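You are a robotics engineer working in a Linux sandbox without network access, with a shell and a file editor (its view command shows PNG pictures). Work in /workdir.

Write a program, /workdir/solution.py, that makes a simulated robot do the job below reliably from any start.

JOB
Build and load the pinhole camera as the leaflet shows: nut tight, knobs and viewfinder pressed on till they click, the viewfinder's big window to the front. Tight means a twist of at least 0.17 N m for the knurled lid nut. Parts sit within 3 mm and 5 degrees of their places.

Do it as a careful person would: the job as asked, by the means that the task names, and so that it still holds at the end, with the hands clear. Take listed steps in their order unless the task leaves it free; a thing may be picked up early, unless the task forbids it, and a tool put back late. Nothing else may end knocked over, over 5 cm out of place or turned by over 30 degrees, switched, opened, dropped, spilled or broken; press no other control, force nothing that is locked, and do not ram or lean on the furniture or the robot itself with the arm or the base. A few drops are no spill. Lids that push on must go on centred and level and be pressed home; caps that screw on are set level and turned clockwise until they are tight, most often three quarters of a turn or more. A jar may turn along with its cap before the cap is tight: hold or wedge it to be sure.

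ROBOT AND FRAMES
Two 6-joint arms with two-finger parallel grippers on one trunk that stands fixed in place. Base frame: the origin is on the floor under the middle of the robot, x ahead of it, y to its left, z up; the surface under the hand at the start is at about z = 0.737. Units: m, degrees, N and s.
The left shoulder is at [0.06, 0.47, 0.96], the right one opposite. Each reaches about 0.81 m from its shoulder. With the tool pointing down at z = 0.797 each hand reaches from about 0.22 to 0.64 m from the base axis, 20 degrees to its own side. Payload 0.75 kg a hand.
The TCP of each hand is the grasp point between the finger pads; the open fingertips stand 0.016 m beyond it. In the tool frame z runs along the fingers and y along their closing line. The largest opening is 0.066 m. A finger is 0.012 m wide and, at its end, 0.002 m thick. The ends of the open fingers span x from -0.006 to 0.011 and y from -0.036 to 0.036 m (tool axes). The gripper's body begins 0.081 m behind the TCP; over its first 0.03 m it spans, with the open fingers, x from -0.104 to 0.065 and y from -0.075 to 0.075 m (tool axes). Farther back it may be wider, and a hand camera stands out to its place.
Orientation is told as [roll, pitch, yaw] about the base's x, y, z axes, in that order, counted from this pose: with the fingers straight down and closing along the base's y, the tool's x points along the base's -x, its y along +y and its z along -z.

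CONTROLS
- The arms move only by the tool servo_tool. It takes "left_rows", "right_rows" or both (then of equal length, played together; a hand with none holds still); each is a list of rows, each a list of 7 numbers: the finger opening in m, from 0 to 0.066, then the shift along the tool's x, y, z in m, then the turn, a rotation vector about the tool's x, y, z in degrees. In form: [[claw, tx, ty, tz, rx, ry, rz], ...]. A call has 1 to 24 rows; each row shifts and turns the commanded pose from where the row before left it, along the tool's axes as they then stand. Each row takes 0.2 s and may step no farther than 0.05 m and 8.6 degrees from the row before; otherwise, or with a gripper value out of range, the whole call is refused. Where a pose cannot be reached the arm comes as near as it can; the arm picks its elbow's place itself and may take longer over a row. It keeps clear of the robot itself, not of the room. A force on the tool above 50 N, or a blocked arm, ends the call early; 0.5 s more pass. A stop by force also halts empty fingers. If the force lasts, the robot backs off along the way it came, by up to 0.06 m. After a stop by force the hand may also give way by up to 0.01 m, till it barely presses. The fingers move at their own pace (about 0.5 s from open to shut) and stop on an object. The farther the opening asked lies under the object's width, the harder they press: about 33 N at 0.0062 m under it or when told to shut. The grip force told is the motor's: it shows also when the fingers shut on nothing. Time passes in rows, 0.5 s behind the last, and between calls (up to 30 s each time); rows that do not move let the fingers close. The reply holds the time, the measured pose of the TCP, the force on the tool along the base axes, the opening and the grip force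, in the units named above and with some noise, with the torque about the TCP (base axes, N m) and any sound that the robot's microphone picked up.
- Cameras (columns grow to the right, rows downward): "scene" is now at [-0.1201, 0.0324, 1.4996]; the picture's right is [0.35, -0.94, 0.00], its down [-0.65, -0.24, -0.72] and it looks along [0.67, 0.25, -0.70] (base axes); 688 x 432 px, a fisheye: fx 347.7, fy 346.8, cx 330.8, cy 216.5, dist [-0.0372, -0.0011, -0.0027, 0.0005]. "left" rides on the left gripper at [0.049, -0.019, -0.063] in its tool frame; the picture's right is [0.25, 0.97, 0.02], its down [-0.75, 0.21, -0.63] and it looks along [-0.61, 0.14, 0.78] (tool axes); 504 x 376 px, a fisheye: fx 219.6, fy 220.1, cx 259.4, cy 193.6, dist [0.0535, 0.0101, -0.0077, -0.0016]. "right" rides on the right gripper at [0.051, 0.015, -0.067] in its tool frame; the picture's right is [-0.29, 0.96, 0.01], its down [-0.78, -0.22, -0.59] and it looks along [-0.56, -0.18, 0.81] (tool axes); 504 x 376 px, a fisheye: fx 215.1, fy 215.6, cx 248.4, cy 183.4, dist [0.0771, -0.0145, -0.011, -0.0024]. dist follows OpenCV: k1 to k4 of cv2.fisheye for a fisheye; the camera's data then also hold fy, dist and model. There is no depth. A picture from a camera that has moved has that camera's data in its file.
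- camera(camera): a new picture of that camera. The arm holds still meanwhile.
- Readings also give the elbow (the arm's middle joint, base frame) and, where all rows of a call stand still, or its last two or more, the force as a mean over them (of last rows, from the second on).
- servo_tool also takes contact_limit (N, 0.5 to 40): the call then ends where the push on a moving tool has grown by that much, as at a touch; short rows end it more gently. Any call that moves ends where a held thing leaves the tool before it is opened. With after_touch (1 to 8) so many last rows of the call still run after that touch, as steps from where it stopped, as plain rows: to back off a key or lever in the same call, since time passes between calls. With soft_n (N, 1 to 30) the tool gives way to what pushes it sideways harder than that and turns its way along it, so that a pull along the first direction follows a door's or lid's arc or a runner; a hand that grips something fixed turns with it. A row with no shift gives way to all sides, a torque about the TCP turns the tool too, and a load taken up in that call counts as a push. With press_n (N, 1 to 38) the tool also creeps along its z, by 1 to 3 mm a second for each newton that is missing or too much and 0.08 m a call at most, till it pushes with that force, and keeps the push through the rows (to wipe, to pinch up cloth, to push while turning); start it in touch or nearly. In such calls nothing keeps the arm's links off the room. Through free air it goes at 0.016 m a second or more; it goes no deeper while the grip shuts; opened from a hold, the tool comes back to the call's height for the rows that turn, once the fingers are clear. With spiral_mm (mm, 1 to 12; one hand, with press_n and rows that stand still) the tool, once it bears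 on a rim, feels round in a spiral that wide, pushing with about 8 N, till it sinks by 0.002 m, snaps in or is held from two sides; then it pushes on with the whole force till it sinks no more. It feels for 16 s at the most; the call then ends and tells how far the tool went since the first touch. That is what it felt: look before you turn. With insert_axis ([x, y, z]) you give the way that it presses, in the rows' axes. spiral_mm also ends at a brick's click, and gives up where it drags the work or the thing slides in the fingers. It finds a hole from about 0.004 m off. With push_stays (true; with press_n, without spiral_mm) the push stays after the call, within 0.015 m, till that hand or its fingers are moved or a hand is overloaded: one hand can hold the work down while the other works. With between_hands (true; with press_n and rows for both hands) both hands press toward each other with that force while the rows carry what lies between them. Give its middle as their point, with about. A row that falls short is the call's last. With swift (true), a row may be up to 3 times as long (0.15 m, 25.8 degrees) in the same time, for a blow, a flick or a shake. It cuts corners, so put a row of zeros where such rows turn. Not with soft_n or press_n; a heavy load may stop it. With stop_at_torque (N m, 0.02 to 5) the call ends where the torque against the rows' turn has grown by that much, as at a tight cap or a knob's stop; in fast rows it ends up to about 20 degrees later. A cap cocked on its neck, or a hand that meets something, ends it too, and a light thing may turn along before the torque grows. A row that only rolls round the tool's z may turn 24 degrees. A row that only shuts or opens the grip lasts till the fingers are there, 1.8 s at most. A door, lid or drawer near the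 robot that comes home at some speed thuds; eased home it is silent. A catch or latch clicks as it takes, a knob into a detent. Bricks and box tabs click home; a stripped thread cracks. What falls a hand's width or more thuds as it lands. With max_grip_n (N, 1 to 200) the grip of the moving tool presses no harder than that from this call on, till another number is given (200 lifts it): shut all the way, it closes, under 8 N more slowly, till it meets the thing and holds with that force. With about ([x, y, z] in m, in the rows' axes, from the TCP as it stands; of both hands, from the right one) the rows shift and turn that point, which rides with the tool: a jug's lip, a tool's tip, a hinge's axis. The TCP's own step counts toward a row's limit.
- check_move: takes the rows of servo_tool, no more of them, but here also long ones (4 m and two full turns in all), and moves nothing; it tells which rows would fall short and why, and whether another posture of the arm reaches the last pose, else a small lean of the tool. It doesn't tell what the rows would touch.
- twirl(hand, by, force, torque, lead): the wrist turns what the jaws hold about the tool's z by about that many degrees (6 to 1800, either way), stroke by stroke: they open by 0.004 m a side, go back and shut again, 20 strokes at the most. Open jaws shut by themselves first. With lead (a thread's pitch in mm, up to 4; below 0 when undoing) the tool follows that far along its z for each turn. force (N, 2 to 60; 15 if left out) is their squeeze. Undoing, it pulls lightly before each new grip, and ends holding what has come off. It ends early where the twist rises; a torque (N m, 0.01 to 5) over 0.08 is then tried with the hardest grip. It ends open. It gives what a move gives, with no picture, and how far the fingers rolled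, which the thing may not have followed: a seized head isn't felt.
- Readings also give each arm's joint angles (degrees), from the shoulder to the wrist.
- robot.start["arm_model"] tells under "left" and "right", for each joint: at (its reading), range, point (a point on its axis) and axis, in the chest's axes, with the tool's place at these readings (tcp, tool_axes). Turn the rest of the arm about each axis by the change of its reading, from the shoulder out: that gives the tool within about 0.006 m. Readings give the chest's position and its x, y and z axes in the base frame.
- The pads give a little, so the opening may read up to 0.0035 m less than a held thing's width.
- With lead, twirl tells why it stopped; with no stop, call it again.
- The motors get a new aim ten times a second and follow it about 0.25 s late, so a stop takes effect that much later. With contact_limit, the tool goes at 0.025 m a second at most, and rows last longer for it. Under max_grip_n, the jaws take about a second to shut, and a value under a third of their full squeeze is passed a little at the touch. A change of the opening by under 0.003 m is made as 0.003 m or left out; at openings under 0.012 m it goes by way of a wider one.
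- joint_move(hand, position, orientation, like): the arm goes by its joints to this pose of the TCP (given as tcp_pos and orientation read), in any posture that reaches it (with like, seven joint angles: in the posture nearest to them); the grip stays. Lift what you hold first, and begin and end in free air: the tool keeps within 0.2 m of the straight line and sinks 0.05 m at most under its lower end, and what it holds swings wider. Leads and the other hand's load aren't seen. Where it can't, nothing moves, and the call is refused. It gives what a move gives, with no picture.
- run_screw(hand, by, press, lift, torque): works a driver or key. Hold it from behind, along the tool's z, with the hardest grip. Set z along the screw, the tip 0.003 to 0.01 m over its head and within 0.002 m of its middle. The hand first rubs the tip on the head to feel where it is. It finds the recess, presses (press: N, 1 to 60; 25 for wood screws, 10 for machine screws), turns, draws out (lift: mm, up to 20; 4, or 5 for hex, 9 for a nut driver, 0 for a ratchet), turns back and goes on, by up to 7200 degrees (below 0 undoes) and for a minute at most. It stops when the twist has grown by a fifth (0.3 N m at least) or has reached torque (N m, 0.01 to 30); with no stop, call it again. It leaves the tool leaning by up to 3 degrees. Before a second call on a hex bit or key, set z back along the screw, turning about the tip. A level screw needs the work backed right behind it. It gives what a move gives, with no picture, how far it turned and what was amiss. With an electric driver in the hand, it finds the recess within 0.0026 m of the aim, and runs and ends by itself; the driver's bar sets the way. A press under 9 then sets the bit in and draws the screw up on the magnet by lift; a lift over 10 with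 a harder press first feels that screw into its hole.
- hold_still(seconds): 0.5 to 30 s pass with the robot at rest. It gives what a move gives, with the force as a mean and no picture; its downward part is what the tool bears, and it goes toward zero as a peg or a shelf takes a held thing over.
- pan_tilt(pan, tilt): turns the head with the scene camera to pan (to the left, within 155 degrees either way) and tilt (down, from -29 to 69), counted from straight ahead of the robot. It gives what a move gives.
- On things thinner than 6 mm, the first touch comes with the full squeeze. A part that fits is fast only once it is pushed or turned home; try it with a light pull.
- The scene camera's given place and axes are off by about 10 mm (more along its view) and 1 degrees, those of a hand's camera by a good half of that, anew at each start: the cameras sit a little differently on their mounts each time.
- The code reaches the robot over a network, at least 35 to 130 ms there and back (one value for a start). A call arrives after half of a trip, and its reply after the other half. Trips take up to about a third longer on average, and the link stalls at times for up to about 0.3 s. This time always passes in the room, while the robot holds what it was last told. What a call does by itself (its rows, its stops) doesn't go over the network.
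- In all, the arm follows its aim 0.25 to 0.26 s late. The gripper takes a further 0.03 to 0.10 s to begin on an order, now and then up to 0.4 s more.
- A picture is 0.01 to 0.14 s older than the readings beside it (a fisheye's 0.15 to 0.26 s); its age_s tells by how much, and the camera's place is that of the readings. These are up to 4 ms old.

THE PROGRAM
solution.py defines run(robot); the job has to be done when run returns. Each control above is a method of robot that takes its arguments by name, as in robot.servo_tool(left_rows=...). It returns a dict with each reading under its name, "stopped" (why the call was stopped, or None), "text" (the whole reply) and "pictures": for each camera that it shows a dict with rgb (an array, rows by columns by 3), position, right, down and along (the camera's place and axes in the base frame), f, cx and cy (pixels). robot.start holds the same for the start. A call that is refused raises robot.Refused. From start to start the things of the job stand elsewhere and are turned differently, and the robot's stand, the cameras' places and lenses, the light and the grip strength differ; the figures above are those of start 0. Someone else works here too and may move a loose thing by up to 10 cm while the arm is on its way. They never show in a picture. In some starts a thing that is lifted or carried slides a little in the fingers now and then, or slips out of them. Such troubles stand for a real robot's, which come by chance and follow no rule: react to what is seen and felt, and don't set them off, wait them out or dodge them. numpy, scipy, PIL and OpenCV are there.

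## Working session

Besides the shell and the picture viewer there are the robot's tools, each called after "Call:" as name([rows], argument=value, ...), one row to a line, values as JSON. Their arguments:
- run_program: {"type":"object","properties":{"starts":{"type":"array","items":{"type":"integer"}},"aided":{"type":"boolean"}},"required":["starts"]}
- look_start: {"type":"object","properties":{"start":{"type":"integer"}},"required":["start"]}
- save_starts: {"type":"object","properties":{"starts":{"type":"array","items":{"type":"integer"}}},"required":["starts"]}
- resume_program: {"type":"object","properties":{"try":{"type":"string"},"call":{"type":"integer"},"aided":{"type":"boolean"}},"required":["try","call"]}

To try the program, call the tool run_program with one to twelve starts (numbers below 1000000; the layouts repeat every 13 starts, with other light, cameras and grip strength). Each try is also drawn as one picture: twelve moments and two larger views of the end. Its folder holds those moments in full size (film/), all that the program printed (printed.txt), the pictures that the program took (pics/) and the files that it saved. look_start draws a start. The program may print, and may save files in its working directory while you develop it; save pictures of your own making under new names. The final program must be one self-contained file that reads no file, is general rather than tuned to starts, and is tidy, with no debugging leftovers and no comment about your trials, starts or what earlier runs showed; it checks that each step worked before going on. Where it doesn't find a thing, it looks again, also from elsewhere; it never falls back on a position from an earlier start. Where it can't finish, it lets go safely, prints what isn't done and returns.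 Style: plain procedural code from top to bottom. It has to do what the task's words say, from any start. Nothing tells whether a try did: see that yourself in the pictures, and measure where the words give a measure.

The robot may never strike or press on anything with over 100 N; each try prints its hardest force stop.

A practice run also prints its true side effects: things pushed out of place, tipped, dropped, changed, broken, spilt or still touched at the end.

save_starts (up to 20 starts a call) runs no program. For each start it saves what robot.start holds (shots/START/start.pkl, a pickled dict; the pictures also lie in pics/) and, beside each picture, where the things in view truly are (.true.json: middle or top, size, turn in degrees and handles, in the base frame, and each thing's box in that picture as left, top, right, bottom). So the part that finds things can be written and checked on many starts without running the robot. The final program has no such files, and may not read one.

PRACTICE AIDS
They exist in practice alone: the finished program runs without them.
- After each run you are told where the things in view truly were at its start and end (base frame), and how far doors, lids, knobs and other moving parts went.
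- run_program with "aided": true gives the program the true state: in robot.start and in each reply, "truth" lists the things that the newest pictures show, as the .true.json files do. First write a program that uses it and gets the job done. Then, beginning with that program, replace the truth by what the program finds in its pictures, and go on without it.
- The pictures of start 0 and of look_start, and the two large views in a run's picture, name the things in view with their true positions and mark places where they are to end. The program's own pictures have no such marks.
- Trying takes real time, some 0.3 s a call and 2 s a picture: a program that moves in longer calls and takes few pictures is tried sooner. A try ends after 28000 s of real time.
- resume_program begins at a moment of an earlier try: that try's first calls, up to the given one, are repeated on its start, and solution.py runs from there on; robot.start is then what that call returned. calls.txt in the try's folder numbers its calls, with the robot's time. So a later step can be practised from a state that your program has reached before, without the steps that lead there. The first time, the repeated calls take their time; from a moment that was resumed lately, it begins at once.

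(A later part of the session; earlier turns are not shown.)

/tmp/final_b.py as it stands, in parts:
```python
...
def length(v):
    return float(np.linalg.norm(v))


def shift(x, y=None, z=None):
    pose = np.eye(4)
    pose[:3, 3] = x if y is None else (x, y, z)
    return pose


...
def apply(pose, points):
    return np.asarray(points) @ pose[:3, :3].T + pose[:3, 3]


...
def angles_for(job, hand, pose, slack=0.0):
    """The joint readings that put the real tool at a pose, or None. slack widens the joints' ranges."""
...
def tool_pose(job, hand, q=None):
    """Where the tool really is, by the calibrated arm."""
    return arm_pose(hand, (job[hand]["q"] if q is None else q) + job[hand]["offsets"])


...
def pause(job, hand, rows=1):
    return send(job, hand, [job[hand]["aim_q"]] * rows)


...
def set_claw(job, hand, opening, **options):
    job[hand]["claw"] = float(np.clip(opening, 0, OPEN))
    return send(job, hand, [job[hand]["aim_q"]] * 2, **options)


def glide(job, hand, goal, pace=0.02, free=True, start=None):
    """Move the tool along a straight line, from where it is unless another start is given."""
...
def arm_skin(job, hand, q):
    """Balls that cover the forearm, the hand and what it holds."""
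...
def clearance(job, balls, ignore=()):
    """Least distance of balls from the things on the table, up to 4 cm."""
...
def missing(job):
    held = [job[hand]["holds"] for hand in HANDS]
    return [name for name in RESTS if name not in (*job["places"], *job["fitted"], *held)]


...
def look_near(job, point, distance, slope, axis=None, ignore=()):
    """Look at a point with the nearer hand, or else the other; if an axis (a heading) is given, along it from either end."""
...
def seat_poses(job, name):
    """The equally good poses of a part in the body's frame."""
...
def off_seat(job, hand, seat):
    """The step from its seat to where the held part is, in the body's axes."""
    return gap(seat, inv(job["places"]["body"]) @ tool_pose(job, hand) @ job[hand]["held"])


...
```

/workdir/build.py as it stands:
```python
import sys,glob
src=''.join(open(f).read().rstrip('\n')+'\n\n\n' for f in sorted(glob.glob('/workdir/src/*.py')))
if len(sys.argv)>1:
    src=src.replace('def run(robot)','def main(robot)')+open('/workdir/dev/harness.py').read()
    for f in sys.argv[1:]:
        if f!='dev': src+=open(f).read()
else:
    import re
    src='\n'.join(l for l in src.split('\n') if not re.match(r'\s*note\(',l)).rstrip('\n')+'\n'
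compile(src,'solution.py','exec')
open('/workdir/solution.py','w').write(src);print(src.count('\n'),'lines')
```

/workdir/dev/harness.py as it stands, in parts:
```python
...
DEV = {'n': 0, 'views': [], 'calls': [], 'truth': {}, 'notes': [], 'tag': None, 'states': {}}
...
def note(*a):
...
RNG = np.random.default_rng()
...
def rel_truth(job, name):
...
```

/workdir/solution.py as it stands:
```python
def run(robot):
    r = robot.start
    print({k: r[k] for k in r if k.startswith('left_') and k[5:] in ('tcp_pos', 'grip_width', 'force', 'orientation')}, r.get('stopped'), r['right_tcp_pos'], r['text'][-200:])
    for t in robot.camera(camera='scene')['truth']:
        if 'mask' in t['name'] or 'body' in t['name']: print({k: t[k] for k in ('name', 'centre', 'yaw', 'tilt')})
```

```bash
cd /workdir && echo "MOST_SURVEYS = 2" > /tmp/few.py && python3 build.py /tmp/few.py && cat src/f_space.py src/h_grasp.py
```

```text
2863 lines
# ---------------------------------------------------------------- keeping clear of things

def finger_skin():
    """Balls (x, y, z, radius) that cover one finger; y counts from its pad."""
    balls = []
    for back in np.array([0, 3, 7, 12, 18, 25, 35, 47, 60, 75.4]) * MM:
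        corners = FINGER_TIP + (FINGER_ROOT - FINGER_TIP) * back / (75.4 * MM)
        corners[:, 0] = np.where(corners[:, 0] < 0, np.minimum(corners[:, 0], -6 * MM), np.maximum(corners[:, 0], 10 * MM))
        ring = np.vstack([corners, (corners + np.roll(corners, 1, 0)) / 2])
        balls += [(*point, 0.1 * back) for point in ring]
    return np.array(balls)


def ball_block(xs, ys, zs, radius):
    return np.array([(x, y, z, radius) for x in xs for y in ys for z in zs]) * MM


FINGER_SKIN = finger_skin()
HAND_SKIN = np.vstack([ball_block((-14, 14), range(-63, 64, 21), (-97, -122), 20),       # the fingers' rail
                       ball_block((-82, -50), (-10, 10), (-103, -132), 26),               # the block on its back
                       ball_block([45], (-12, 12), [-98], 22), ball_block([0], [0], (-160, -200), 48)])
PLATFORM = (0.2, 0.84)          # front and top of the plate that the arms stand on
JOINT_LEVERS = (0.6, 0.6, 0.4, 0.25, 0.25, 0.1)
PARKED = np.array([0, -35, 110, 0, 95, 0]) * DEG


def hand_skin(job, hand, width):
    fingers = FINGER_SKIN + (0, width / 2, 0, 0)
    return np.vstack([fingers, fingers * (1, -1, 1, 1), HAND_SKIN, np.append(job[hand]["mount"][:3, 3], 20 * MM)])


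def part_skin(job, name, pose, radius=0.0):
    points = job["shapes"][name]["edge_points"]
    points = apply(pose, points[::len(points) // 150 + 1])
    return np.column_stack([points, np.full(len(points), radius)])


def carried(pose, balls):
    return np.column_stack([apply(pose, balls[:, :3]), balls[:, 3]])


def arm_skin(job, hand, q):
    """Balls that cover the forearm, the hand and what it holds."""
    arm = job[hand]
    poses, _ = arm_frames(hand, q + arm["offsets"])
    balls = [carried(poses[-1], hand_skin(job, hand, arm["width"]))]
    balls.append(np.column_stack([np.linspace(poses[2][:3, 3], poses[3][:3, 3], 7), np.full(7, 45 * MM)]))
    if arm["holds"]:
        balls.append(part_skin(job, arm["holds"], poses[-1] @ arm["held"]))
    return np.vstack(balls)


def distance_to(shape, pose, points):
    """Signed distance of points from a shape."""
    local = np.abs(apply(inv(pose), points)[:, None] - shape["centres"])
    flat = np.stack([np.hypot(local[..., 0], local[..., 1]), 0 * local[..., 1], local[..., 2]], -1)
    beyond = np.where(shape["round"][:, None], flat, local) - shape["halves"]
    return (np.linalg.norm(np.maximum(beyond, 0), axis=2) + np.minimum(beyond.max(2), 0)).min(1)


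def room_clearance(job, balls):
    x, z, radius = balls[:, 0], balls[:, 2], balls[:, 3]
    return float((np.minimum(z - job["table"] - job["unknown_height"], np.maximum(x - PLATFORM[0], z - PLATFORM[1])) - radius).min())


def clearance(job, balls, ignore=()):
    """Least distance of balls from the things on the table, up to 4 cm."""
    least = 0.04
    for name, pose in job["places"].items():
        shape = job["shapes"][name]
        close = balls[np.linalg.norm(balls[:, :3] - apply(pose, shape["middle"]), axis=1) - balls[:, 3] < shape["radius"] + least]
        doubt = (0.01 if len(job["sightings"]) > 3 else 0.05) * (name == "leaflet")
        if name not in ignore and len(close):
            least = min(least, float((distance_to(shape, pose, close[:, :3]) - close[:, 3]).min()) - doubt)
    return least


def balls_apart(balls, others):
    return float((cdist(balls[:, :3], others[:, :3]) - balls[:, 3:] - others[:, 3]).min())


def arms_apart(job, hand, q):
    """Least distance of an arm at some joint angles from the other arm."""
    return balls_apart(arm_skin(job, hand, q), arm_skin(job, OTHER[hand], job[OTHER[hand]]["q"]))


def arm_clearance(job, hand, q):
    """Least distance of an arm from the room, the things and the other arm."""
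    balls = arm_skin(job, hand, q)
    return min(room_clearance(job, balls), clearance(job, balls), arms_apart(job, hand, q))


def is_clear(job, hand, a, b, ends, wanted):
    """Whether the joints can go straight from a to b with the wanted room, or near the path's ends with what these have."""
    for q in job["dice"].permutation(np.linspace(a, b, int(np.abs(b - a) @ JOINT_LEVERS / 0.022) + 2)):
        if arm_clearance(job, hand, q) < min(wanted, *(room - 3 * MM + 3 * wanted * np.abs(q - end) @ JOINT_LEVERS for end, room in ends)):
            return False
    return True


def raised(job, hand, q, height):
    """The joint angles with the wrist lifted, and drawn in where the arm is too short, the tool keeping its direction."""
    pose = tool_pose(job, hand, q)
    inward = unit((SHOULDER[hand] - pose[:3, 3]) * (1, 1, 0))
    for pull in (0, 0.15, 0.3, 0.5, 0.8):
        lifted = angles_for(job, hand, shift(height * (Z + pull * inward)) @ pose, 3 * DEG)
        if lifted is not None and np.abs(lifted - q).max() < 60 * DEG and lifted[2] > min(q[2] - 2 * DEG, 42 * DEG):
            return lifted
    return q - np.array([0, 1.7 * height, 0, 0, 0, 0])


def withdrawn(job, hand, q, height, back, aside):
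    """The joint angles with the hand drawn back toward its shoulder, lifted, and swung toward its own side."""
    pose = tool_pose(job, hand, q)
    nearer = angles_for(job, hand, shift(back * unit((SHOULDER[hand] + 0.2 * X - pose[:3, 3]) * (1, 1, 0))) @ pose, 3 * DEG)
    q = raised(job, hand, nearer if nearer is not None and np.abs(nearer - q).max() < 80 * DEG else q, height)
    return q - np.array([2 * aside, 0, 0, 0, 0, 0])


DETOURS = [(0.05, 0, 0), (0.1, 0, 0), (0.01, 0.06, 0), (0.01, 0, 0.05), (0.16, 0, 0), (0.05, 0.07, 0), (0.06, 0, 0.07),
           (0.03, 0.13, 0), (0.02, 0, 0.14), (0.1, 0.15, 0), (0.12, 0, 0.14), (0.06, 0.1, 0.15)]


def detours(job, hand, q, extra):
    """Postures to pass through on leaving or nearing one: drawn back in set ways, then some extra ones at random."""
    for detour in DETOURS:
        yield withdrawn(job, hand, q, *detour)
    for _ in range(extra):
        yield np.clip(q + (job["dice"].normal(size=6) - np.eye(6)[1]) * (0.12, 0.12, 0.18, 0.1, 0.1, 0.1), LOWEST, HIGHEST)


def route(job, hand, goal):
    """A path to joint angles, higher or wider where the direct one passes close to something. None if all are blocked."""
    start = job[hand]["q"]
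    ends = [(q, arm_clearance(job, hand, q)) for q in (start, goal)]
    for wanted, extra in ((0.035, 0), (0.02, 20), (0.008, 40)) if arms_apart(job, hand, goal) > 4 * MM else ():
        if is_clear(job, hand, start, goal, ends, wanted):
            return [(start + goal) / 2, goal]
        corners = ([], [])
        for pair in zip(detours(job, hand, start, extra), detours(job, hand, goal, extra)):
            for side, (end, corner) in enumerate(zip((start, goal), pair)):
                if is_clear(job, hand, end, corner, ends, wanted):
                    corners[side].append(corner)
                    for partner in corners[1 - side][:14]:
                        first, second = (partner, corner) if side else (corner, partner)
                        if is_clear(job, hand, first, second, ends, wanted):
                            return [first] * 3 + [second] * 3 + [(second + 2 * goal) / 3, goal]
    note("  no path", hand)
    return None


def back_off(job, hand):
    """Draw an arm back a little from what it pushes against."""
    arm = job[hand]
    push = arm["aim_q"] - arm["lead"] - arm["q"]
    drive(job, hand, [arm["q"] - push * 0.015 / max(0.015, np.abs(push) @ JOINT_LEVERS)], 0.01, free=False)


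def heave(job, hand, shoulder):
    """Raise the shoulder a little past an angle while the elbow lifts too, the tool keeping its direction, and let both rest."""
    q, tool = job[hand]["q"], tool_pose(job, hand)
    swung = tool_pose(job, hand, np.array([q[0], shoulder - 2.5 * DEG, q[2] - 2.5 * DEG, *q[3:]]))
    goal = angles_for(job, hand, shift(apply(swung - tool, -WRIST * Z)) @ tool, 5 * DEG)
    return goal is None or drive(job, hand, [(q + goal) / 2, goal], 0.008) and relax(job, hand)


def haul(job, hand, path):
    """Follow a path with the heavy body, in stairs: the friction of a shoulder that lifts over a slack elbow reads as a collision."""
    for start, end in zip([job[hand]["q"]] + path, path):
        stairs = int(np.ceil((start[1] - end[1]) / (6 * DEG)))
        for q in np.linspace(start, end, max(stairs, 1) + 1)[1:] if np.any(start != end) else ():
            if not ((stairs <= 0 or heave(job, hand, q[1])) and drive(job, hand, [q], 0.012)):
                return False
    return True


def travel(job, hand, goal):
    """Take an arm to joint angles by a free path. Gives whether it got there."""
    path = None if goal is None else route(job, hand, goal)
    went = path is not None and (haul if job[hand]["holds"] == "body" else drive)(job, hand, path)
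    if path and not went and strained(job, hand):
        back_off(job, hand)
    return went and (np.abs(job[hand]["q"] - goal) @ JOINT_LEVERS < 0.02 or drive(job, hand, [goal]))


def park(job, hand):
    return np.abs(job[hand]["q"] - PARKED).max() < 5 * DEG or travel(job, hand, PARKED)


def make_way(job, hand):
    """Park the other arm to leave the table to this one, which goes first if it blocks that."""
    return park(job, OTHER[hand]) or park(job, hand) and park(job, OTHER[hand])


# ---------------------------------------------------------------- choosing where to look from

def tool_axes(bearing, lean, spin):
    """The tool leaning from straight down toward a bearing, and spun about its own axis."""
    return turn(Z * bearing) @ turn(-Y * lean) @ turn(Z * spin) @ np.diag([-1.0, 1, -1, 1])


def hidden_by_things(job, eye, point, ignore):
    way = unit(point - eye)[None]
    return any(cast(job["shapes"][name], apply(inv(pose), eye), way @ pose[:3, :3])[0][0] < length(point - eye) - 0.012
               for name, pose in job["places"].items() if name not in ignore)


def look_poses(job, hand, point, distance, slope, bearing, ignore, room):
    """Free postures, best first, that show a point from about a distance, looking down at about a slope and along a bearing."""
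    mount = job[hand]["mount"]
    sight = unit(np.array([0.0, 0, 0.06]) - mount[:3, 3])
    outward = heading(point - SHOULDER[hand])
    options = []
    for lean, side in [(0, 0)] + [(a, b) for a in (15, 30, 45, 60, 75) for b in range(-90, 91, 30 if a < 40 else 15)]:
        for spin in range(-160, 161, 20 if lean < 20 else 40):
            axes = tool_axes(outward + side * DEG, lean * DEG, spin * DEG)
            way = axes[:3, :3] @ sight
            cost = 2 * abs(np.arcsin(-way[2]) - slope) + 0.2 * lean * DEG
            cost += 0 if bearing is None else 2.5 * np.cos(slope) * abs(wrap(heading(way) - bearing))
            for farther in (0, 0.03, 0.07) if cost < 2.5 else ():
                eye = point - way * (distance + farther)
                q = angles_for(job, hand, shift(eye - axes[:3, :3] @ mount[:3, 3]) @ axes)
                if q is not None:
                    options.append((cost + 9 * farther + 0.1 * np.abs(q - job[hand]["q"]).max(), q, eye))
    for _, q, eye in sorted(options, key=lambda option: option[0]):
        if not hidden_by_things(job, eye, point, ignore) and arm_clearance(job, hand, q) >= room:
            if all(arms_apart(job, hand, q + np.eye(6)[1] * tilt * DEG) > room / 2 for tilt in (-2.5, 2.5)):   # the other may rise or sink
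                yield q


def look_at(job, hand, point, distance, slope=55 * DEG, bearing=None, ignore=(), room=0.02):
    """Take a picture of a point with a hand's camera. None if the hand gets nowhere near."""
    for _ in range(2):
        for _, q in zip(range(4), look_poses(job, hand, point, distance, slope, bearing, ignore, room)):
            if travel(job, hand, q):
                return snap(job, hand)
        park(job, hand)
    return None


def nearest_first(point):
    """The hands, the one on a point's side first."""
    return HANDS if point[1] > 0 else HANDS[::-1]


# ---------------------------------------------------------------- choosing how to hold a part

PAD = np.array([3, 0, 15.4]) * MM                # the middle of the fingertips, in tool axes
ALL_ROUND = [(np.cos(a), np.sin(a), 0) for a in np.arange(0, 180, 15) * DEG]
GRIPS = {       # pinched point (mm), closing lines, width (mm), how far the tips reach past it (mm; below 0: by touch), drawback
    "body": [((0, -2.5, 80), ALL_ROUND, 6, 6, 0), ((0, -2.5, 85), ALL_ROUND, 6, 6, 1)] + [((x, 0, 64), [Y], 56, 6, 1.5) for x in (-32, 32)],
    "film": [((0, 0, 59), ALL_ROUND, 25, 6, 0), ((0, 0, 25), ALL_ROUND, 23.5, 6, 1)],
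    "spool": [((0, 0, 61), ALL_ROUND, 25, 6, 0), ((0, 0, 25), ALL_ROUND, 13, 6, 1)],
    "mask": [((x, 0, 61), [Y], 3, 4.5, 0.03 * abs(x)) for x in (-28, -14, 0, 14, 28)] + [((0, 0, z), [Z], 3.5, -2, 3.8) for z in (1.75, 62.25)]
    + [grip for x in (-31.7, 31.7) for grip in (((x, 0, 25), [Y], 3, 4.5, 2), ((x, 0, 25), [X], 6.6, -2, 3))],
    "plate": [((0, 0, 59), [Y], 1.6, 6, 0), ((0, 0, 25), [X], 30, -2.5, 3)] + [((x, 0, 25), [Y], 1.6, 5, 2) for x in (-10, 10)],
    "shutter": [((0, 0, 63), [Y], 4, 4.5, 0), ((0, 0, 62), [X], 26, 5, 0.5), ((0, 0, 32), [X], 26, -1, 2)]
    + [(point, [Y], 4, 4.5, 2) for point in ((-8, 0, 28), (8, 0, 28), (0, 0, 5))],
    "lid": [((x, 0, 5), [Y], 56, 3, 0.01 * abs(x)) for x in (-60, -28, 28, 60)] + [((-29, 0, 11.5), ALL_ROUND, 6.6, 2, 2)]
    + [((0, y, 4), [Z], 8, 5, 2) for y in (-20, 20)],
    "nut": [((0, 0, 6), ALL_ROUND, 22, 3, 0), ((0, 0, 5.5), [Z], 11, 1, 2)],
    "knob": [((0, 0, 23), ALL_ROUND, 22, 4, 0), ((0, 0, 7), ALL_ROUND, 6.4, 4, 0.2)],
    "finder": [((0, 0, 13), [X], 18, 5, 0), ((0, 0, 13), [Y], 26, 5, 0.1), ((0, 0, 10.5), [Z], 21, 3, 1), ((0, 0, 4), [X], 18, 1, 2)],
}
GRIPS["second knob"] = GRIPS["knob"]
SEATS = {       # in the leaflet's order: place on the body (mm), heights over it at which the part enters (mm), equal ways round
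    "mask": ((0, 9.5, 6), [66], 2), "plate": ((0, -21.5, 6), [66], 2), "shutter": ((0, -30.55, 20), [52, 42], 1),
    "film": ((-56.1, 6, 6), [66], 24), "spool": ((56.1, 6, 6), [66], 24), "lid": ((0, 0, TOP), [19, 5.7], 1),
    "nut": ((0, -2.5, TOP + LID), [11], 24), "knob": ((-56.05, 5.9, TOP + LID - 15), [15], 24),
    "second knob": ((56.05, 5.9, TOP + LID - 15), [15], 24), "finder": ((-29, 0, TOP + LID), [6], 1),
}
INSIDE = ("mask", "plate", "film", "spool")
DROPPED_IN = (*INSIDE, "shutter")               # these slide the last of their way by their own weight
PRESSED_ON = ("knob", "second knob", "finder")
MOST_LEAN = 52 * DEG


def lean_of(pose):
    return angle_between(pose[:3, 2], -Z)


def all_grasps(job, name):
    """Every way to pinch a part: the tool's pose in the part's frame, the width pinched, and a drawback."""
    grasps = []
    for point, closings, width, past, drawback in GRIPS[name]:
        for closing in np.vstack([closings, np.negative(closings)]):
            first = Y if abs(closing[2]) > 0.5 else -Z
            start = frame(np.cross(closing, first), closing, first, np.array(point) * job["scale"] * MM)
            for askew in (0,) if len(closings) > 1 or past < 0 and width > 10 else (0, -5, 5, -10, 10):
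                for angle in np.arange(0, 360, 7.5):
                    pose = start @ turn(Y * angle * DEG) @ turn(X * askew * DEG)
                    pose = pose @ shift(past * MM * Z - PAD + 6 * MM * pose[2, 0] * X * (name == "lid"))   # flat: use the lower corner
                    grasps.append({"pose": pose, "pinch": start[:3, 3], "closing": closing, "width": width * job["scale"] * MM,
                                   "drawback": drawback + 0.12 * abs(askew), "by_touch": past < 0})
    return grasps


def posture_cost(job, hand, pose, rise, slack=0.0):
    """How awkward it is for an arm to work at a pose and up to a height over it (inf if it cannot)."""
    cost = 0.0
    for height in (0, rise):
        q = angles_for(job, hand, shift(height * Z) @ pose, slack)
        if q is None:
            return np.inf
        to_limit = np.minimum(q - LOWEST, HIGHEST - q) / (np.array([10, 10, 20, 30, 25, 20]) * DEG)
        cost = max(cost, 0.6 * np.clip(1 - to_limit, 0, 2).max() + 0.15 * abs(q[3]) + 0.03 * abs(q[5]))
    return cost


def hand_room(job, hand, pose, width, name):
    """The room that a hand at a pose leaves to all but one part; the wider parts of the hand count with a margin."""
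    balls = hand_skin(job, hand, width)
    balls[:, 3] += np.clip(0.08 * (PAD[2] - balls[:, 2]), 0, 5 * MM)
    balls = carried(pose, balls)
    return min(clearance(job, balls, (name,)), room_clearance(job, balls[balls[:, 3] > 2 * MM]))


def crowding_cost(room):
    return np.inf if room < 0 else max(0.0, 1 - room / (5 * MM))


def fits_round(job, hand, name, grasp):
    balls = carried(grasp["pose"], hand_skin(job, hand, grasp["width"] + 3 * MM))
    return (distance_to(job["shapes"][name], np.eye(4), balls[:, :3]) - balls[:, 3]).min() > -2.5 * MM


def pick_options(job, hand, name, pose):
    """The grasps with which a hand can reach a part at a pose, with their costs."""
    options = []
    for grasp in all_grasps(job, name):
        tool = pose @ grasp["pose"]
        if lean_of(tool) < MOST_LEAN:
            options.append((grasp["drawback"] + 1.5 * lean_of(tool) + posture_cost(job, hand, tool, 0.03), grasp))
    return [option for option in options if option[0] < np.inf]


def tips_too_low(job, tool, opening):
    """By how much the fingertips of a tool at a pose would reach into the table."""
    tips = FINGER_TIP + Y * opening / 2
    return max(0.0, job["table"] + MM - apply(tool, np.vstack([tips, tips * (1, -1, 1)]))[:, 2].min())


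def pick_opening(job, hand, name, pose, grasp):
    """The opening with which to come down on a part, and the cost of the crowding there."""
    tool, most = pose @ grasp["pose"], (4 if name in REELS else 3) * MM
    openings = [(extra, min(OPEN, grasp["width"] + spare * MM)) for extra, spare in ((0, 22), (0.15, 14), (0.5, 8))]
    openings = [(extra + 200 * lift, width) for extra, width in openings for lift in [tips_too_low(job, tool, width)] if lift < most]
    if not openings or not fits_round(job, hand, name, grasp):
        return np.inf, OPEN
    eased = np.clip(job["forgotten"].count(name) - 1, 0, 3) * MM          # a part that keeps eluding the hands gets a smaller margin
    cost, width = min((extra + crowding_cost(hand_room(job, hand, tool, width, name) + eased), width) for extra, width in openings)
    if name == "body" and pose[2, 2] < 0.9:             # the fingers have to pass its rim on their way down
        balls = carried(shift(0.02 * Z) @ tool, hand_skin(job, hand, width))
        cost += min(3, 3 * crowding_cost((distance_to(job["shapes"][name], pose, balls[:, :3]) - balls[:, 3]).min()))
    return cost, width


def seat_poses(job, name):
    """The equally good poses of a part in the body's frame."""
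    place, _, ways = SEATS[name]
    poses = [shift(np.array(place) * job["scale"] * MM) @ turn(Z * 2 * np.pi * k / ways) for k in range(ways)]
    if name == "nut":
        poses += [pose @ shift(2 * job["shapes"][name]["middle"]) @ turn(X * np.pi) for pose in poses]
    return poses


def best_seating(job, hand, name, grasp, slack=0.0):
    """The cheapest way to bring a part so held to its seat: cost, seat pose in the body's frame, height of release.

    slack (an angle) eases the limits, for a grip that came out a little different from its plan."""
    rise = SEATS[name][1][0] * job["scale"] * MM + 0.012
    options = []
    for seat in seat_poses(job, name):
        tool = job["places"]["body"] @ seat @ grasp["pose"]
        if lean_of(tool) < (20 * DEG if name in ("nut", *PRESSED_ON) else MOST_LEAN) + slack:
            options.append((lean_of(tool) + posture_cost(job, hand, tool, rise, slack), seat, tool))
    best = (np.inf, None, 0.0)
    for cost, seat, tool in sorted(options, key=lambda option: option[0]):
        for drop in np.array((0, 3, 6, 9, 12, 15, 18, 22, 27, 33) if name in DROPPED_IN else (0, 2)) * MM:
            lowest = shift((drop - 3 * MM * (name in REELS)) * Z) @ tool
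            if cost + 25 * drop < best[0] and hand_room(job, hand, lowest, release_opening(grasp["width"]), name) > MM - 0.015 * slack:
                best = (cost + 25 * drop, seat, drop)
    return best


def release_opening(width):
    return max(width + 7 * MM, 0.0125) if width < OPEN - 11 * MM else OPEN


def seating_cost(job, hand, name, grasp):
    return best_seating(job, hand, name, grasp)[0] if grasp["drawback"] < 2 else np.inf


def plan_grasp(job, name, then=lambda hand, grasp: 0.0):
    """The best empty hand, grasp and opening for picking a part up, or None. then(hand, grasp) is the cost of what is to follow."""
    least, plan, pose = np.inf, None, job["places"][name]
    options = [(cost, hand, grasp) for hand in HANDS if not job[hand]["holds"] for cost, grasp in pick_options(job, hand, name, pose)]
    for cost, hand, grasp in sorted(options, key=lambda option: option[0]):
        if cost > least - 0.1:
            break
        crowding, opening = pick_opening(job, hand, name, pose, grasp)
        cost += crowding + (then(hand, grasp) if cost + crowding < least else 0)
        if cost < least:
            least, plan = cost, {**grasp, "hand": hand, "opening": opening, "cost": cost}
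    return plan


def grasp_of(job, hand):
    return {"pose": inv(job[hand]["held"]), "width": job[hand]["held_width"]}
```

Call:
resume_program(try="039_start110", call=208, aided=true)

```text
start 110: the program ran to its end; ended at 531 s after 0 calls; force stops 0; side effects: none; picture: runs/042_start110/film.png
truly, at the start (base frame, m): pinhole camera body middle [0.499, 0.166, 0.788], turned 109.0 degrees; film roll middle [0.732, 0.355, 0.773], turned -72.0 degrees; empty spool middle [0.722, -0.263, 0.773], turned -102.0 degrees; frame mask middle [0.5, 0.384, 0.778], turned 120.0 degrees; pinhole plate middle [0.461, 0.361, 0.778], turned -60.0 degrees; shutter slide middle [0.417, 0.336, 0.78], turned -60.0 degrees; camera lid middle [0.632, 0.118, 0.748], turned 114.0 degrees; knurled lid nut middle [0.463, -0.053, 0.747], turned 46.0 degrees; winding knob middle [0.538, -0.191, 0.759], turned 62.0 degrees; winding knob middle [0.561, -0.232, 0.759], turned 1.0 degrees; viewfinder middle [0.624, 0.285, 0.752], turned 36.0 degrees; slide holder middle [0.46, 0.361, 0.749], turned -60.0 degrees; knob holder middle [0.549, -0.212, 0.75], turned -61.0 degrees
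truly, at the end (base frame, m): pinhole camera body middle [0.331, -0.001, 0.788], turned -73.0 degrees; film roll middle [0.732, 0.355, 0.773], turned -72.0 degrees; empty spool middle [0.722, -0.263, 0.773], turned -102.0 degrees; frame mask middle [0.363, 0.01, 0.821], turned 67.0 degrees; pinhole plate middle [0.459, 0.354, 0.778], turned -52.0 degrees; shutter slide middle [0.422, 0.325, 0.78], turned -52.0 degrees; camera lid middle [0.632, 0.118, 0.748], turned 114.0 degrees; knurled lid nut middle [0.463, -0.053, 0.747], turned 46.0 degrees; winding knob middle [0.538, -0.191, 0.759], turned 62.0 degrees; winding knob middle [0.561, -0.232, 0.759], turned 1.0 degrees; viewfinder middle [0.624, 0.285, 0.752], turned 36.0 degrees; slide holder middle [0.461, 0.355, 0.749], turned -52.0 degrees
```

```bash
cd /workdir; cat runs/042_start110/notes.txt | cut -c1-600; grep -n "def new_job" -A32 src/*.py | cut -d- -f3- | head -60
```

```text
0 CRASH Traceback (most recent call last): | File "solution.py", line 2855, in run | main(Spy(robot)) | File "solution.py", line 2728, in main | job = new_job(robot) | File "solution.py", line 773, in new_job | view = make_view(job, hand, robot.start["pictures"][hand]) | KeyError: 'left' | 
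0 cpu 0.0125
src/e_look.py:171:def new_job(robot):
    """Everything that the program knows about the robot and the kit."""
    job = {"robot": robot, "table": TABLE, "leaflet": (0.8, 0, 0, 0.42), "calibration": np.zeros(26), "sightings": [],
           "unknown_height": UNKNOWN_HEIGHT, "stand": 0, "places": {}, "last_seen": {}, "either_way": set(), "fitted": [],
           "forgotten": [], "not_found": 0, "sounds": "", "dice": np.random.default_rng(0)}
    set_scale(job, 1.0)
    for hand in HANDS:
        job[hand] = {"offsets": np.zeros(6), "mount": np.eye(4), "fingers_seen": False, "claw": OPEN, "holds": None,
                     "lead": -SAG, "play": PLAY, "way": np.zeros(6)}
    take_reading(job, robot.start)
    for hand in HANDS:
        view = make_view(job, hand, robot.start["pictures"][hand])
        mount = fit_fingers(view, inv(read_pose(robot.start, hand)) @ view["pose"])[1]
        job[hand].update(mount=mount, finger_mount=mount, fingers_seen=True)
        find_aim(job, hand)
    return job
```

```bash
cd /workdir && cat > dev/inject2.py <<'E'


# drops over the seat
OVER = [n for n in SEATS if RNG.random() < {'mask': .4, 'plate': .6}.get(n, .75)]
INJECT = ['nothing']
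MOST_SURVEYS = 2
_sight = sight
def sight(job, hand, point):
    name = job[hand]['holds']
    if name in OVER and name not in DEV['dropped'] and length(off_seat(job, hand, seat_poses(job, name)[0])[:2]) < 0.015:
        step = np.append(RNG.normal(size=2) * RNG.choice([2, 6, 14]) * MM, RNG.uniform(4, 25) * MM)
        glide(job, hand, shift(step[2] * Z) @ tool_pose(job, hand), 0.01)
        if clearance(job, arm_skin(job, hand, angles_for(job, hand, shift(step * (1, 1, 0)) @ tool_pose(job, hand), 8 * DEG))) > 2 * MM:
            glide(job, hand, shift(step * (1, 1, 0)) @ tool_pose(job, hand), 0.01)
        set_claw(job, hand, min(OPEN, max(0.014, job[hand]['width'] + 0.012)))
        set_claw(job, hand, 0); pause(job, hand, 2)
        note('INJECTED', name, step / MM); DEV['dropped'].append(name)
        return False
    return _sight(job, hand, point)
_survey = survey
def survey(job):
    if DEV['dropped'] and DEV['dropped'][-1] in missing(job):
        n = DEV['dropped'][-1]; DEV['tag'] = 'dropped ' + n
        DEV['truth'].pop(n, None)
        for b in (0, 1.57):
            look_near(job, apply(job['places']['body'], np.array([SEATS[n][0][0], 0, TOP]) * MM), 0.17, 65 * DEG, b)
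            note('  DROPPED', n, rel_truth(job, n))
        DEV['tag'] = None
    _survey(job)
E
python3 build.py dev/inject2.py
```

```text
2891 lines
```

Call:
run_program(starts=[0,1,2,3,4,5,7,9], aided=true)

```text
start 0: the program ran to its end; ended at 3853 s after 1681 calls; force stops 0; side effects: none; picture: runs/043_start0/film.png
truly, at the start (base frame, m): pinhole camera body middle [0.385, 0.053, 0.786], turned 62.0 degrees; film roll middle [0.633, 0.232, 0.77], turned 52.0 degrees; empty spool middle [0.454, 0.02, 0.77], turned 8.0 degrees; frame mask middle [0.57, 0.324, 0.775], turned 119.0 degrees; pinhole plate middle [0.53, 0.303, 0.775], turned -61.0 degrees; shutter slide middle [0.485, 0.278, 0.778], turned -63.0 degrees; camera lid middle [0.697, -0.274, 0.745], turned -51.0 degrees; knurled lid nut middle [0.667, -0.105, 0.743], turned 87.0 degrees; winding knob middle [0.644, -0.127, 0.752], turned -47.0 degrees; winding knob middle [0.521, -0.343, 0.752], turned -71.0 degrees; viewfinder middle [0.562, 0.194, 0.748], turned -72.0 degrees; slide holder middle [0.529, 0.302, 0.746], turned -61.0 degrees; knob holder middle [0.569, -0.25, 0.747], turned 91.0 degrees
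truly, at the end (base frame, m): pinhole camera body middle [0.321, 0.005, 0.786], turned -72.0 degrees; film roll middle [0.394, 0.187, 0.77], turned 22.0 degrees; empty spool middle [0.35, -0.048, 0.777], turned -38.0 degrees; frame mask middle [0.335, 0.009, 0.778], turned 108.0 degrees; pinhole plate middle [0.179, 0.02, 0.738], turned -62.0 degrees; shutter slide middle [0.306, 0.051, 0.813], turned 174.0 degrees; camera lid middle [0.363, 0.029, 0.767], turned -72.0 degrees; knurled lid nut middle [0.667, -0.105, 0.743], turned 87.0 degrees; winding knob middle [0.521, -0.343, 0.752], turned -71.0 degrees; viewfinder middle [0.562, 0.194, 0.748], turned -72.0 degrees; knob holder middle [0.569, -0.25, 0.747], turned 91.0 degrees; camera leaflet middle [0.886, 0.003, 0.861], turned -82.0 degrees
Searching for the parts.
The left hand has lost the plate.
Searching for the plate.
Searching for the plate.
Searching for the plate.
The left hand has lost the shutter.
Searching for the shutter.
Searching for the shutter.
Searching for the shutter.
The left hand has lost the film.
Searching for the film, the shutter.
Searching for the body, the shutter.
Searching for the body, the shutter.
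The left hand has lost the spool.
Searching for the spool.
The right hand has lost the lid.
Searching for the lid.
Searching for the lid.
Searching for the lid.

start 1: the program ran to its end; ended at 3873 s after 1692 calls; force stops 0; side effects: none; picture: runs/043_start1/film.png
truly, at the start (base frame, m): pinhole camera body middle [0.374, 0.069, 0.785], turned -111.0 degrees; film roll middle [0.61, 0.034, 0.771], turned -104.0 degrees; empty spool middle [0.424, -0.004, 0.771], turned 93.0 degrees; frame mask middle [0.632, 0.28, 0.776], turned 83.0 degrees; pinhole plate middle [0.586, 0.286, 0.776], turned -97.0 degrees; shutter slide middle [0.542, 0.292, 0.778], turned -98.0 degrees; camera lid middle [0.652, -0.403, 0.747], turned -11.0 degrees; winding knob middle [0.577, -0.236, 0.758], turned 46.0 degrees; winding knob middle [0.569, -0.28, 0.758], turned 76.0 degrees; viewfinder middle [0.578, 0.203, 0.75], turned -105.0 degrees; slide holder middle [0.588, 0.286, 0.748], turned -97.0 degrees; knob holder middle [0.573, -0.258, 0.749], turned -100.0 degrees
truly, at the end (base frame, m): pinhole camera body middle [0.324, -0.001, 0.785], turned -71.0 degrees; shutter slide middle [0.225, 0.136, 0.742], turned -9.0 degrees; camera lid middle [0.328, 0.0, 0.819], turned -71.0 degrees; knurled lid nut middle [0.325, -0.001, 0.829], turned 44.0 degrees; winding knob middle [0.403, -0.077, 0.748], turned -126.0 degrees; winding knob middle [0.315, 0.055, 0.82], turned -103.0 degrees; viewfinder middle [0.225, -0.013, 0.753], turned 160.0 degrees
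Searching for the parts.
The left hand has lost the plate.
Searching for the plate.
Searching for the plate.
Searching for the plate.
The left hand has lost the shutter.
Searching for the plate, the shutter.
Searching for the shutter.
Searching for the shutter.
The left hand has lost the film.
Searching for the film.
The right hand has lost the lid.
Searching for the lid.
The right hand has lost the knob.
Searching for the knob.
Searching for the knob.
The right hand has lost the second knob.
Searching for the second knob.
Searching for the second knob.
Searching for the second knob.
The left hand has lost the finder.
Searching for the finder.
Searching for the finder.
Searching for the finder.
The camera is built and loaded.

start 2: the program ran to its end; ended at 4891 s after 2045 calls; force stops 0; side effects: none; picture: runs/043_start2/film.png
truly, at the start (base frame, m): pinhole camera body middle [0.434, -0.195, 0.797], turned -56.0 degrees; film roll middle [0.557, 0.422, 0.782], turned -116.0 degrees; empty spool middle [0.488, 0.138, 0.782], turned 10.0 degrees; frame mask middle [0.472, 0.257, 0.787], turned 89.0 degrees; pinhole plate middle [0.424, 0.257, 0.787], turned -91.0 degrees; shutter slide middle [0.376, 0.258, 0.789], turned -91.0 degrees; camera lid middle [0.661, -0.184, 0.756], turned -74.0 degrees; knurled lid nut middle [0.581, -0.075, 0.755], turned -113.0 degrees; winding knob middle [0.402, -0.042, 0.764], turned 165.0 degrees; winding knob middle [0.563, -0.215, 0.768], turned -94.0 degrees; viewfinder middle [0.554, 0.18, 0.76], turned 40.0 degrees; knob holder middle [0.557, -0.192, 0.758], turned -75.0 degrees; slide holder middle [0.426, 0.257, 0.757], turned -91.0 degrees
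truly, at the end (base frame, m): pinhole camera body middle [0.334, 0.005, 0.797], turned -72.0 degrees; pinhole plate middle [0.175, -0.036, 0.75], turned -170.0 degrees; shutter slide middle [0.304, -0.004, 0.806], turned -72.0 degrees; camera lid middle [0.337, 0.007, 0.833], turned -72.0 degrees; knurled lid nut middle [0.335, 0.006, 0.843], turned 132.0 degrees; winding knob middle [0.325, 0.065, 0.834], turned -100.0 degrees; winding knob middle [0.361, -0.048, 0.834], turned -68.0 degrees; viewfinder middle [0.328, 0.036, 0.845], turned -71.0 degrees
Searching for the parts.
The left hand has lost the plate.
Searching for the plate.
Searching for the plate.
Searching for the plate.
The left hand has lost the shutter.
Searching for the plate, the shutter.
Searching for the plate, the shutter.
Searching for the plate, the shutter.
The left hand has lost the film.
Searching for the film, the plate.
The left hand has lost the spool.
Searching for the spool, the plate.
The right hand has lost the lid.
Searching for the lid, the plate.
The right hand has lost the lid.
Searching for the lid, the plate.
The left hand has lost the knob.
Searching for the knob, the plate.
The right hand has lost the second knob.
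Searching for the second knob, the plate.
Searching for the second knob.
The left hand has lost the finder.
Searching for the finder.
The camera is built and loaded.

start 3: the program ran to its end; ended at 1869 s after 834 calls; force stops 0; side effects: none; picture: runs/043_start3/film.png
truly, at the start (base frame, m): pinhole camera body middle [0.583, 0.104, 0.795], turned 177.0 degrees; film roll middle [0.395, -0.006, 0.78], turned 176.0 degrees; empty spool middle [0.568, -0.056, 0.78], turned 156.0 degrees; frame mask middle [0.445, 0.289, 0.785], turned 93.0 degrees; pinhole plate middle [0.4, 0.286, 0.785], turned -87.0 degrees; shutter slide middle [0.354, 0.283, 0.787], turned -87.0 degrees; camera lid middle [0.381, -0.195, 0.756], turned -69.0 degrees; knurled lid nut middle [0.544, -0.017, 0.755], turned 89.0 degrees; winding knob middle [0.548, -0.222, 0.763], turned -127.0 degrees; winding knob middle [0.642, -0.202, 0.767], turned 179.0 degrees; viewfinder middle [0.523, 0.192, 0.76], turned -165.0 degrees; knob holder middle [0.627, -0.185, 0.758], turned -48.0 degrees; slide holder middle [0.401, 0.286, 0.757], turned -87.0 degrees
truly, at the end (base frame, m): pinhole camera body middle [0.404, 0.0, 0.795], turned -75.0 degrees; film roll middle [0.399, 0.057, 0.786], turned -157.0 degrees; empty spool middle [0.412, -0.072, 0.828], turned 132.0 degrees; frame mask middle [0.417, 0.004, 0.787], turned 105.0 degrees; shutter slide middle [0.376, -0.008, 0.804], turned -75.0 degrees; camera lid middle [0.218, -0.021, 0.755], turned -99.0 degrees; knurled lid nut middle [0.544, -0.017, 0.755], turned 89.0 degrees; winding knob middle [0.548, -0.222, 0.763], turned -127.0 degrees; viewfinder middle [0.523, 0.192, 0.76], turned -165.0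 degrees; slide holder middle [0.402, 0.286, 0.757], turned -87.0 degrees; knob holder middle [0.627, -0.185, 0.758], turned -48.0 degrees
Searching for the parts.
The right hand has lost the film.
Searching for the film.
The right hand has lost the spool.
Searching for the spool.
Searching for the spool.
Searching for the spool.
The right hand has lost the lid.
Searching for the lid.
Searching for the spool.

start 4: the program ran to its end; ended at 4825 s after 1880 calls; force stops 0; side effects: none; picture: runs/043_start4/film.png
truly, at the start (base frame, m): pinhole camera body middle [0.552, 0.106, 0.792], turned -47.0 degrees; film roll middle [0.471, -0.213, 0.776], turned -53.0 degrees; empty spool middle [0.405, -0.029, 0.776], turned -118.0 degrees; frame mask middle [0.605, 0.432, 0.782], turned 113.0 degrees; pinhole plate middle [0.563, 0.414, 0.782], turned -67.0 degrees; shutter slide middle [0.523, 0.398, 0.784], turned 113.0 degrees; camera lid middle [0.329, 0.08, 0.751], turned -117.0 degrees; knurled lid nut middle [0.579, -0.029, 0.75], turned -20.0 degrees; winding knob middle [0.497, -0.149, 0.758], turned -138.0 degrees; winding knob middle [0.444, -0.16, 0.763], turned -132.0 degrees; viewfinder middle [0.459, 0.237, 0.755], turned 22.0 degrees; knob holder middle [0.442, -0.137, 0.753], turned -85.0 degrees; slide holder middle [0.562, 0.414, 0.752], turned -67.0 degrees
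truly, at the end (base frame, m): 
Searching for the parts.
The left hand has lost the mask.
Searching for the mask.
Searching for the mask.
Searching for the mask.
The left hand has lost the plate.
Searching for the mask, the plate.
Searching for the mask, the plate.
Searching for the mask, the plate.
The right hand has lost the spool.
Searching for the spool, the mask, the plate.
Searching for the nut, the mask, the plate.
Searching for the nut, the mask, the plate.
Searching for the knob, the plate.
Searching for the knob, the plate.
Searching for the knob, the plate.
Searching for the knob holder, the second knob, the plate.
Searching for the knob holder, the second knob, the plate.
Searching for the knob holder, the second knob.
The left hand has lost the finder.
Searching for the finder.
The camera is built and loaded.

start 5: the program ran to its end; ended at 4169 s after 1635 calls; force stops 0; side effects: none; picture: runs/043_start5/film.png
truly, at the start (base frame, m): pinhole camera body middle [0.56, 0.027, 0.785], turned -1.0 degrees; film roll middle [0.657, 0.125, 0.771], turned 71.0 degrees; empty spool middle [0.416, 0.112, 0.771], turned -15.0 degrees; frame mask middle [0.572, 0.314, 0.776], turned -120.0 degrees; pinhole plate middle [0.536, 0.335, 0.776], turned -120.0 degrees; shutter slide middle [0.5, 0.356, 0.778], turned 60.0 degrees; camera lid middle [0.6, -0.241, 0.748], turned -105.0 degrees; knurled lid nut middle [0.548, -0.058, 0.747], turned 126.0 degrees; winding knob middle [0.468, -0.189, 0.758], turned 21.0 degrees; winding knob middle [0.485, -0.228, 0.758], turned -78.0 degrees; viewfinder middle [0.542, 0.122, 0.751], turned 15.0 degrees; knob holder middle [0.476, -0.209, 0.75], turned -67.0 degrees; slide holder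 middle [0.535, 0.336, 0.749], turned -120.0 degrees
truly, at the end (base frame, m): pinhole camera body middle [0.327, -0.018, 0.785], turned -85.0 degrees; film roll middle [0.331, 0.035, 0.777], turned 137.0 degrees; empty spool middle [0.34, -0.072, 0.777], turned 118.0 degrees; frame mask middle [0.348, -0.027, 0.778], turned -86.0 degrees; shutter slide middle [0.336, 0.158, 0.744], turned 106.0 degrees; camera lid middle [0.259, -0.037, 0.748], turned -89.0 degrees; knurled lid nut middle [0.548, -0.058, 0.747], turned 126.0 degrees; winding knob middle [0.468, -0.189, 0.758], turned 21.0 degrees; winding knob middle [0.485, -0.228, 0.758], turned -78.0 degrees; viewfinder middle [0.542, 0.122, 0.751], turned 15.0 degrees; slide holder middle [0.536, 0.335, 0.749], turned -120.0 degrees; camera leaflet middle [0.862, 0.111, 0.881], turned -84.0 degrees
Searching for the parts.
The left hand has lost the mask.
Searching for the mask.
Searching for the mask.
Searching for the mask.
The left hand has lost the plate.
Searching for the mask, the plate.
Searching for the mask, the plate.
The left hand has lost the shutter.
Searching for the mask, the shutter.
Searching for the mask, the shutter.
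Searching for the mask, the shutter.
Searching for the spool, the mask.
Searching for the lid, the mask.
The right hand has lost the lid.
Searching for the lid, the mask.
The left hand has lost the lid.
Searching for the lid, the mask.

start 7: the program ran to its end; ended at 2473 s after 1080 calls; force stops 0; side effects: none; picture: runs/043_start7/film.png
truly, at the start (base frame, m): pinhole camera body middle [0.572, 0.003, 0.791], turned -166.0 degrees; film roll middle [0.487, -0.278, 0.775], turned 73.0 degrees; empty spool middle [0.665, 0.129, 0.775], turned -80.0 degrees; frame mask middle [0.546, 0.324, 0.781], turned 91.0 degrees; pinhole plate middle [0.498, 0.323, 0.781], turned -89.0 degrees; shutter slide middle [0.449, 0.322, 0.783], turned -89.0 degrees; camera lid middle [0.384, -0.082, 0.75], turned -163.0 degrees; knurled lid nut middle [0.56, -0.112, 0.749], turned -178.0 degrees; winding knob middle [0.55, -0.193, 0.762], turned 73.0 degrees; winding knob middle [0.561, -0.239, 0.762], turned 167.0 degrees; viewfinder middle [0.483, 0.234, 0.754], turned 164.0 degrees; slide holder middle [0.499, 0.323, 0.751], turned -89.0 degrees; knob holder middle [0.556, -0.216, 0.752], turned -76.0 degrees
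truly, at the end (base frame, m): pinhole camera body middle [0.315, 0.017, 0.791], turned -76.0 degrees; shutter slide middle [0.286, 0.01, 0.8], turned -76.0 degrees; camera lid middle [0.319, 0.019, 0.827], turned -76.0 degrees; knurled lid nut middle [0.316, 0.017, 0.837], turned -167.0 degrees; winding knob middle [0.311, 0.079, 0.828], turned -52.0 degrees; winding knob middle [0.34, -0.038, 0.828], turned -92.0 degrees; viewfinder middle [0.312, 0.049, 0.839], turned -76.0 degrees
Searching for the parts.
The left hand has lost the plate.
Searching for the plate.
Searching for the plate.
Searching for the plate.
The right hand has lost the film.
Searching for the film, the plate.
The right hand has lost the nut.
Searching for the nut.
The right hand has lost the knob.
Searching for the knob.
The right hand has lost the second knob.
Searching for the second knob.
The camera is built and loaded.

start 9: the program ran to its end; ended at 3983 s after 1869 calls; force stops 1, the hardest at 50 N; side effects: none; picture: runs/043_start9/film.png
truly, at the start (base frame, m): pinhole camera body middle [0.577, 0.067, 0.792], turned -20.0 degrees; film roll middle [0.645, 0.188, 0.777], turned -105.0 degrees; empty spool middle [0.568, -0.254, 0.777], turned -175.0 degrees; frame mask middle [0.614, 0.342, 0.782], turned 91.0 degrees; pinhole plate middle [0.572, 0.341, 0.782], turned -89.0 degrees; shutter slide middle [0.526, 0.341, 0.784], turned -89.0 degrees; camera lid middle [0.679, -0.237, 0.754], turned 113.0 degrees; knurled lid nut middle [0.528, -0.158, 0.753], turned -16.0 degrees; winding knob middle [0.448, -0.196, 0.765], turned 169.0 degrees; winding knob middle [0.436, -0.237, 0.765], turned 30.0 degrees; viewfinder middle [0.454, 0.042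, 0.758], turned 73.0 degrees; knob holder middle [0.442, -0.217, 0.756], turned -107.0 degrees
truly, at the end (base frame, m): pinhole camera body middle [0.322, 0.074, 0.792], turned -36.0 degrees; film roll middle [0.286, 0.114, 0.783], turned -57.0 degrees; shutter slide middle [0.306, 0.051, 0.8], turned -36.0 degrees; camera lid middle [0.325, 0.078, 0.824], turned -36.0 degrees; knurled lid nut middle [0.298, 0.081, 0.831], turned -160.0 degrees; winding knob middle [0.372, -0.093, 0.761], turned -14.0 degrees; winding knob middle [0.436, -0.237, 0.765], turned 30.0 degrees; viewfinder middle [0.386, 0.188, 0.758], turned 56.0 degrees
Searching for the parts.
The left hand has lost the plate.
Searching for the plate.
Searching for the plate.
The right hand has lost the spool.
Searching for the spool.
The right hand has lost the nut.
Searching for the nut.
Searching for the nut.
Searching for the nut.
The right hand has lost the knob.
Searching for the knob.
Searching for the knob.
The right hand has lost the second knob.
Searching for the second knob.
Searching for the second knob.
Searching for the nut.
The left hand has lost the finder.
Searching for the finder.
Searching for the finder.
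Searching for the body.
The camera is built and loaded.
```

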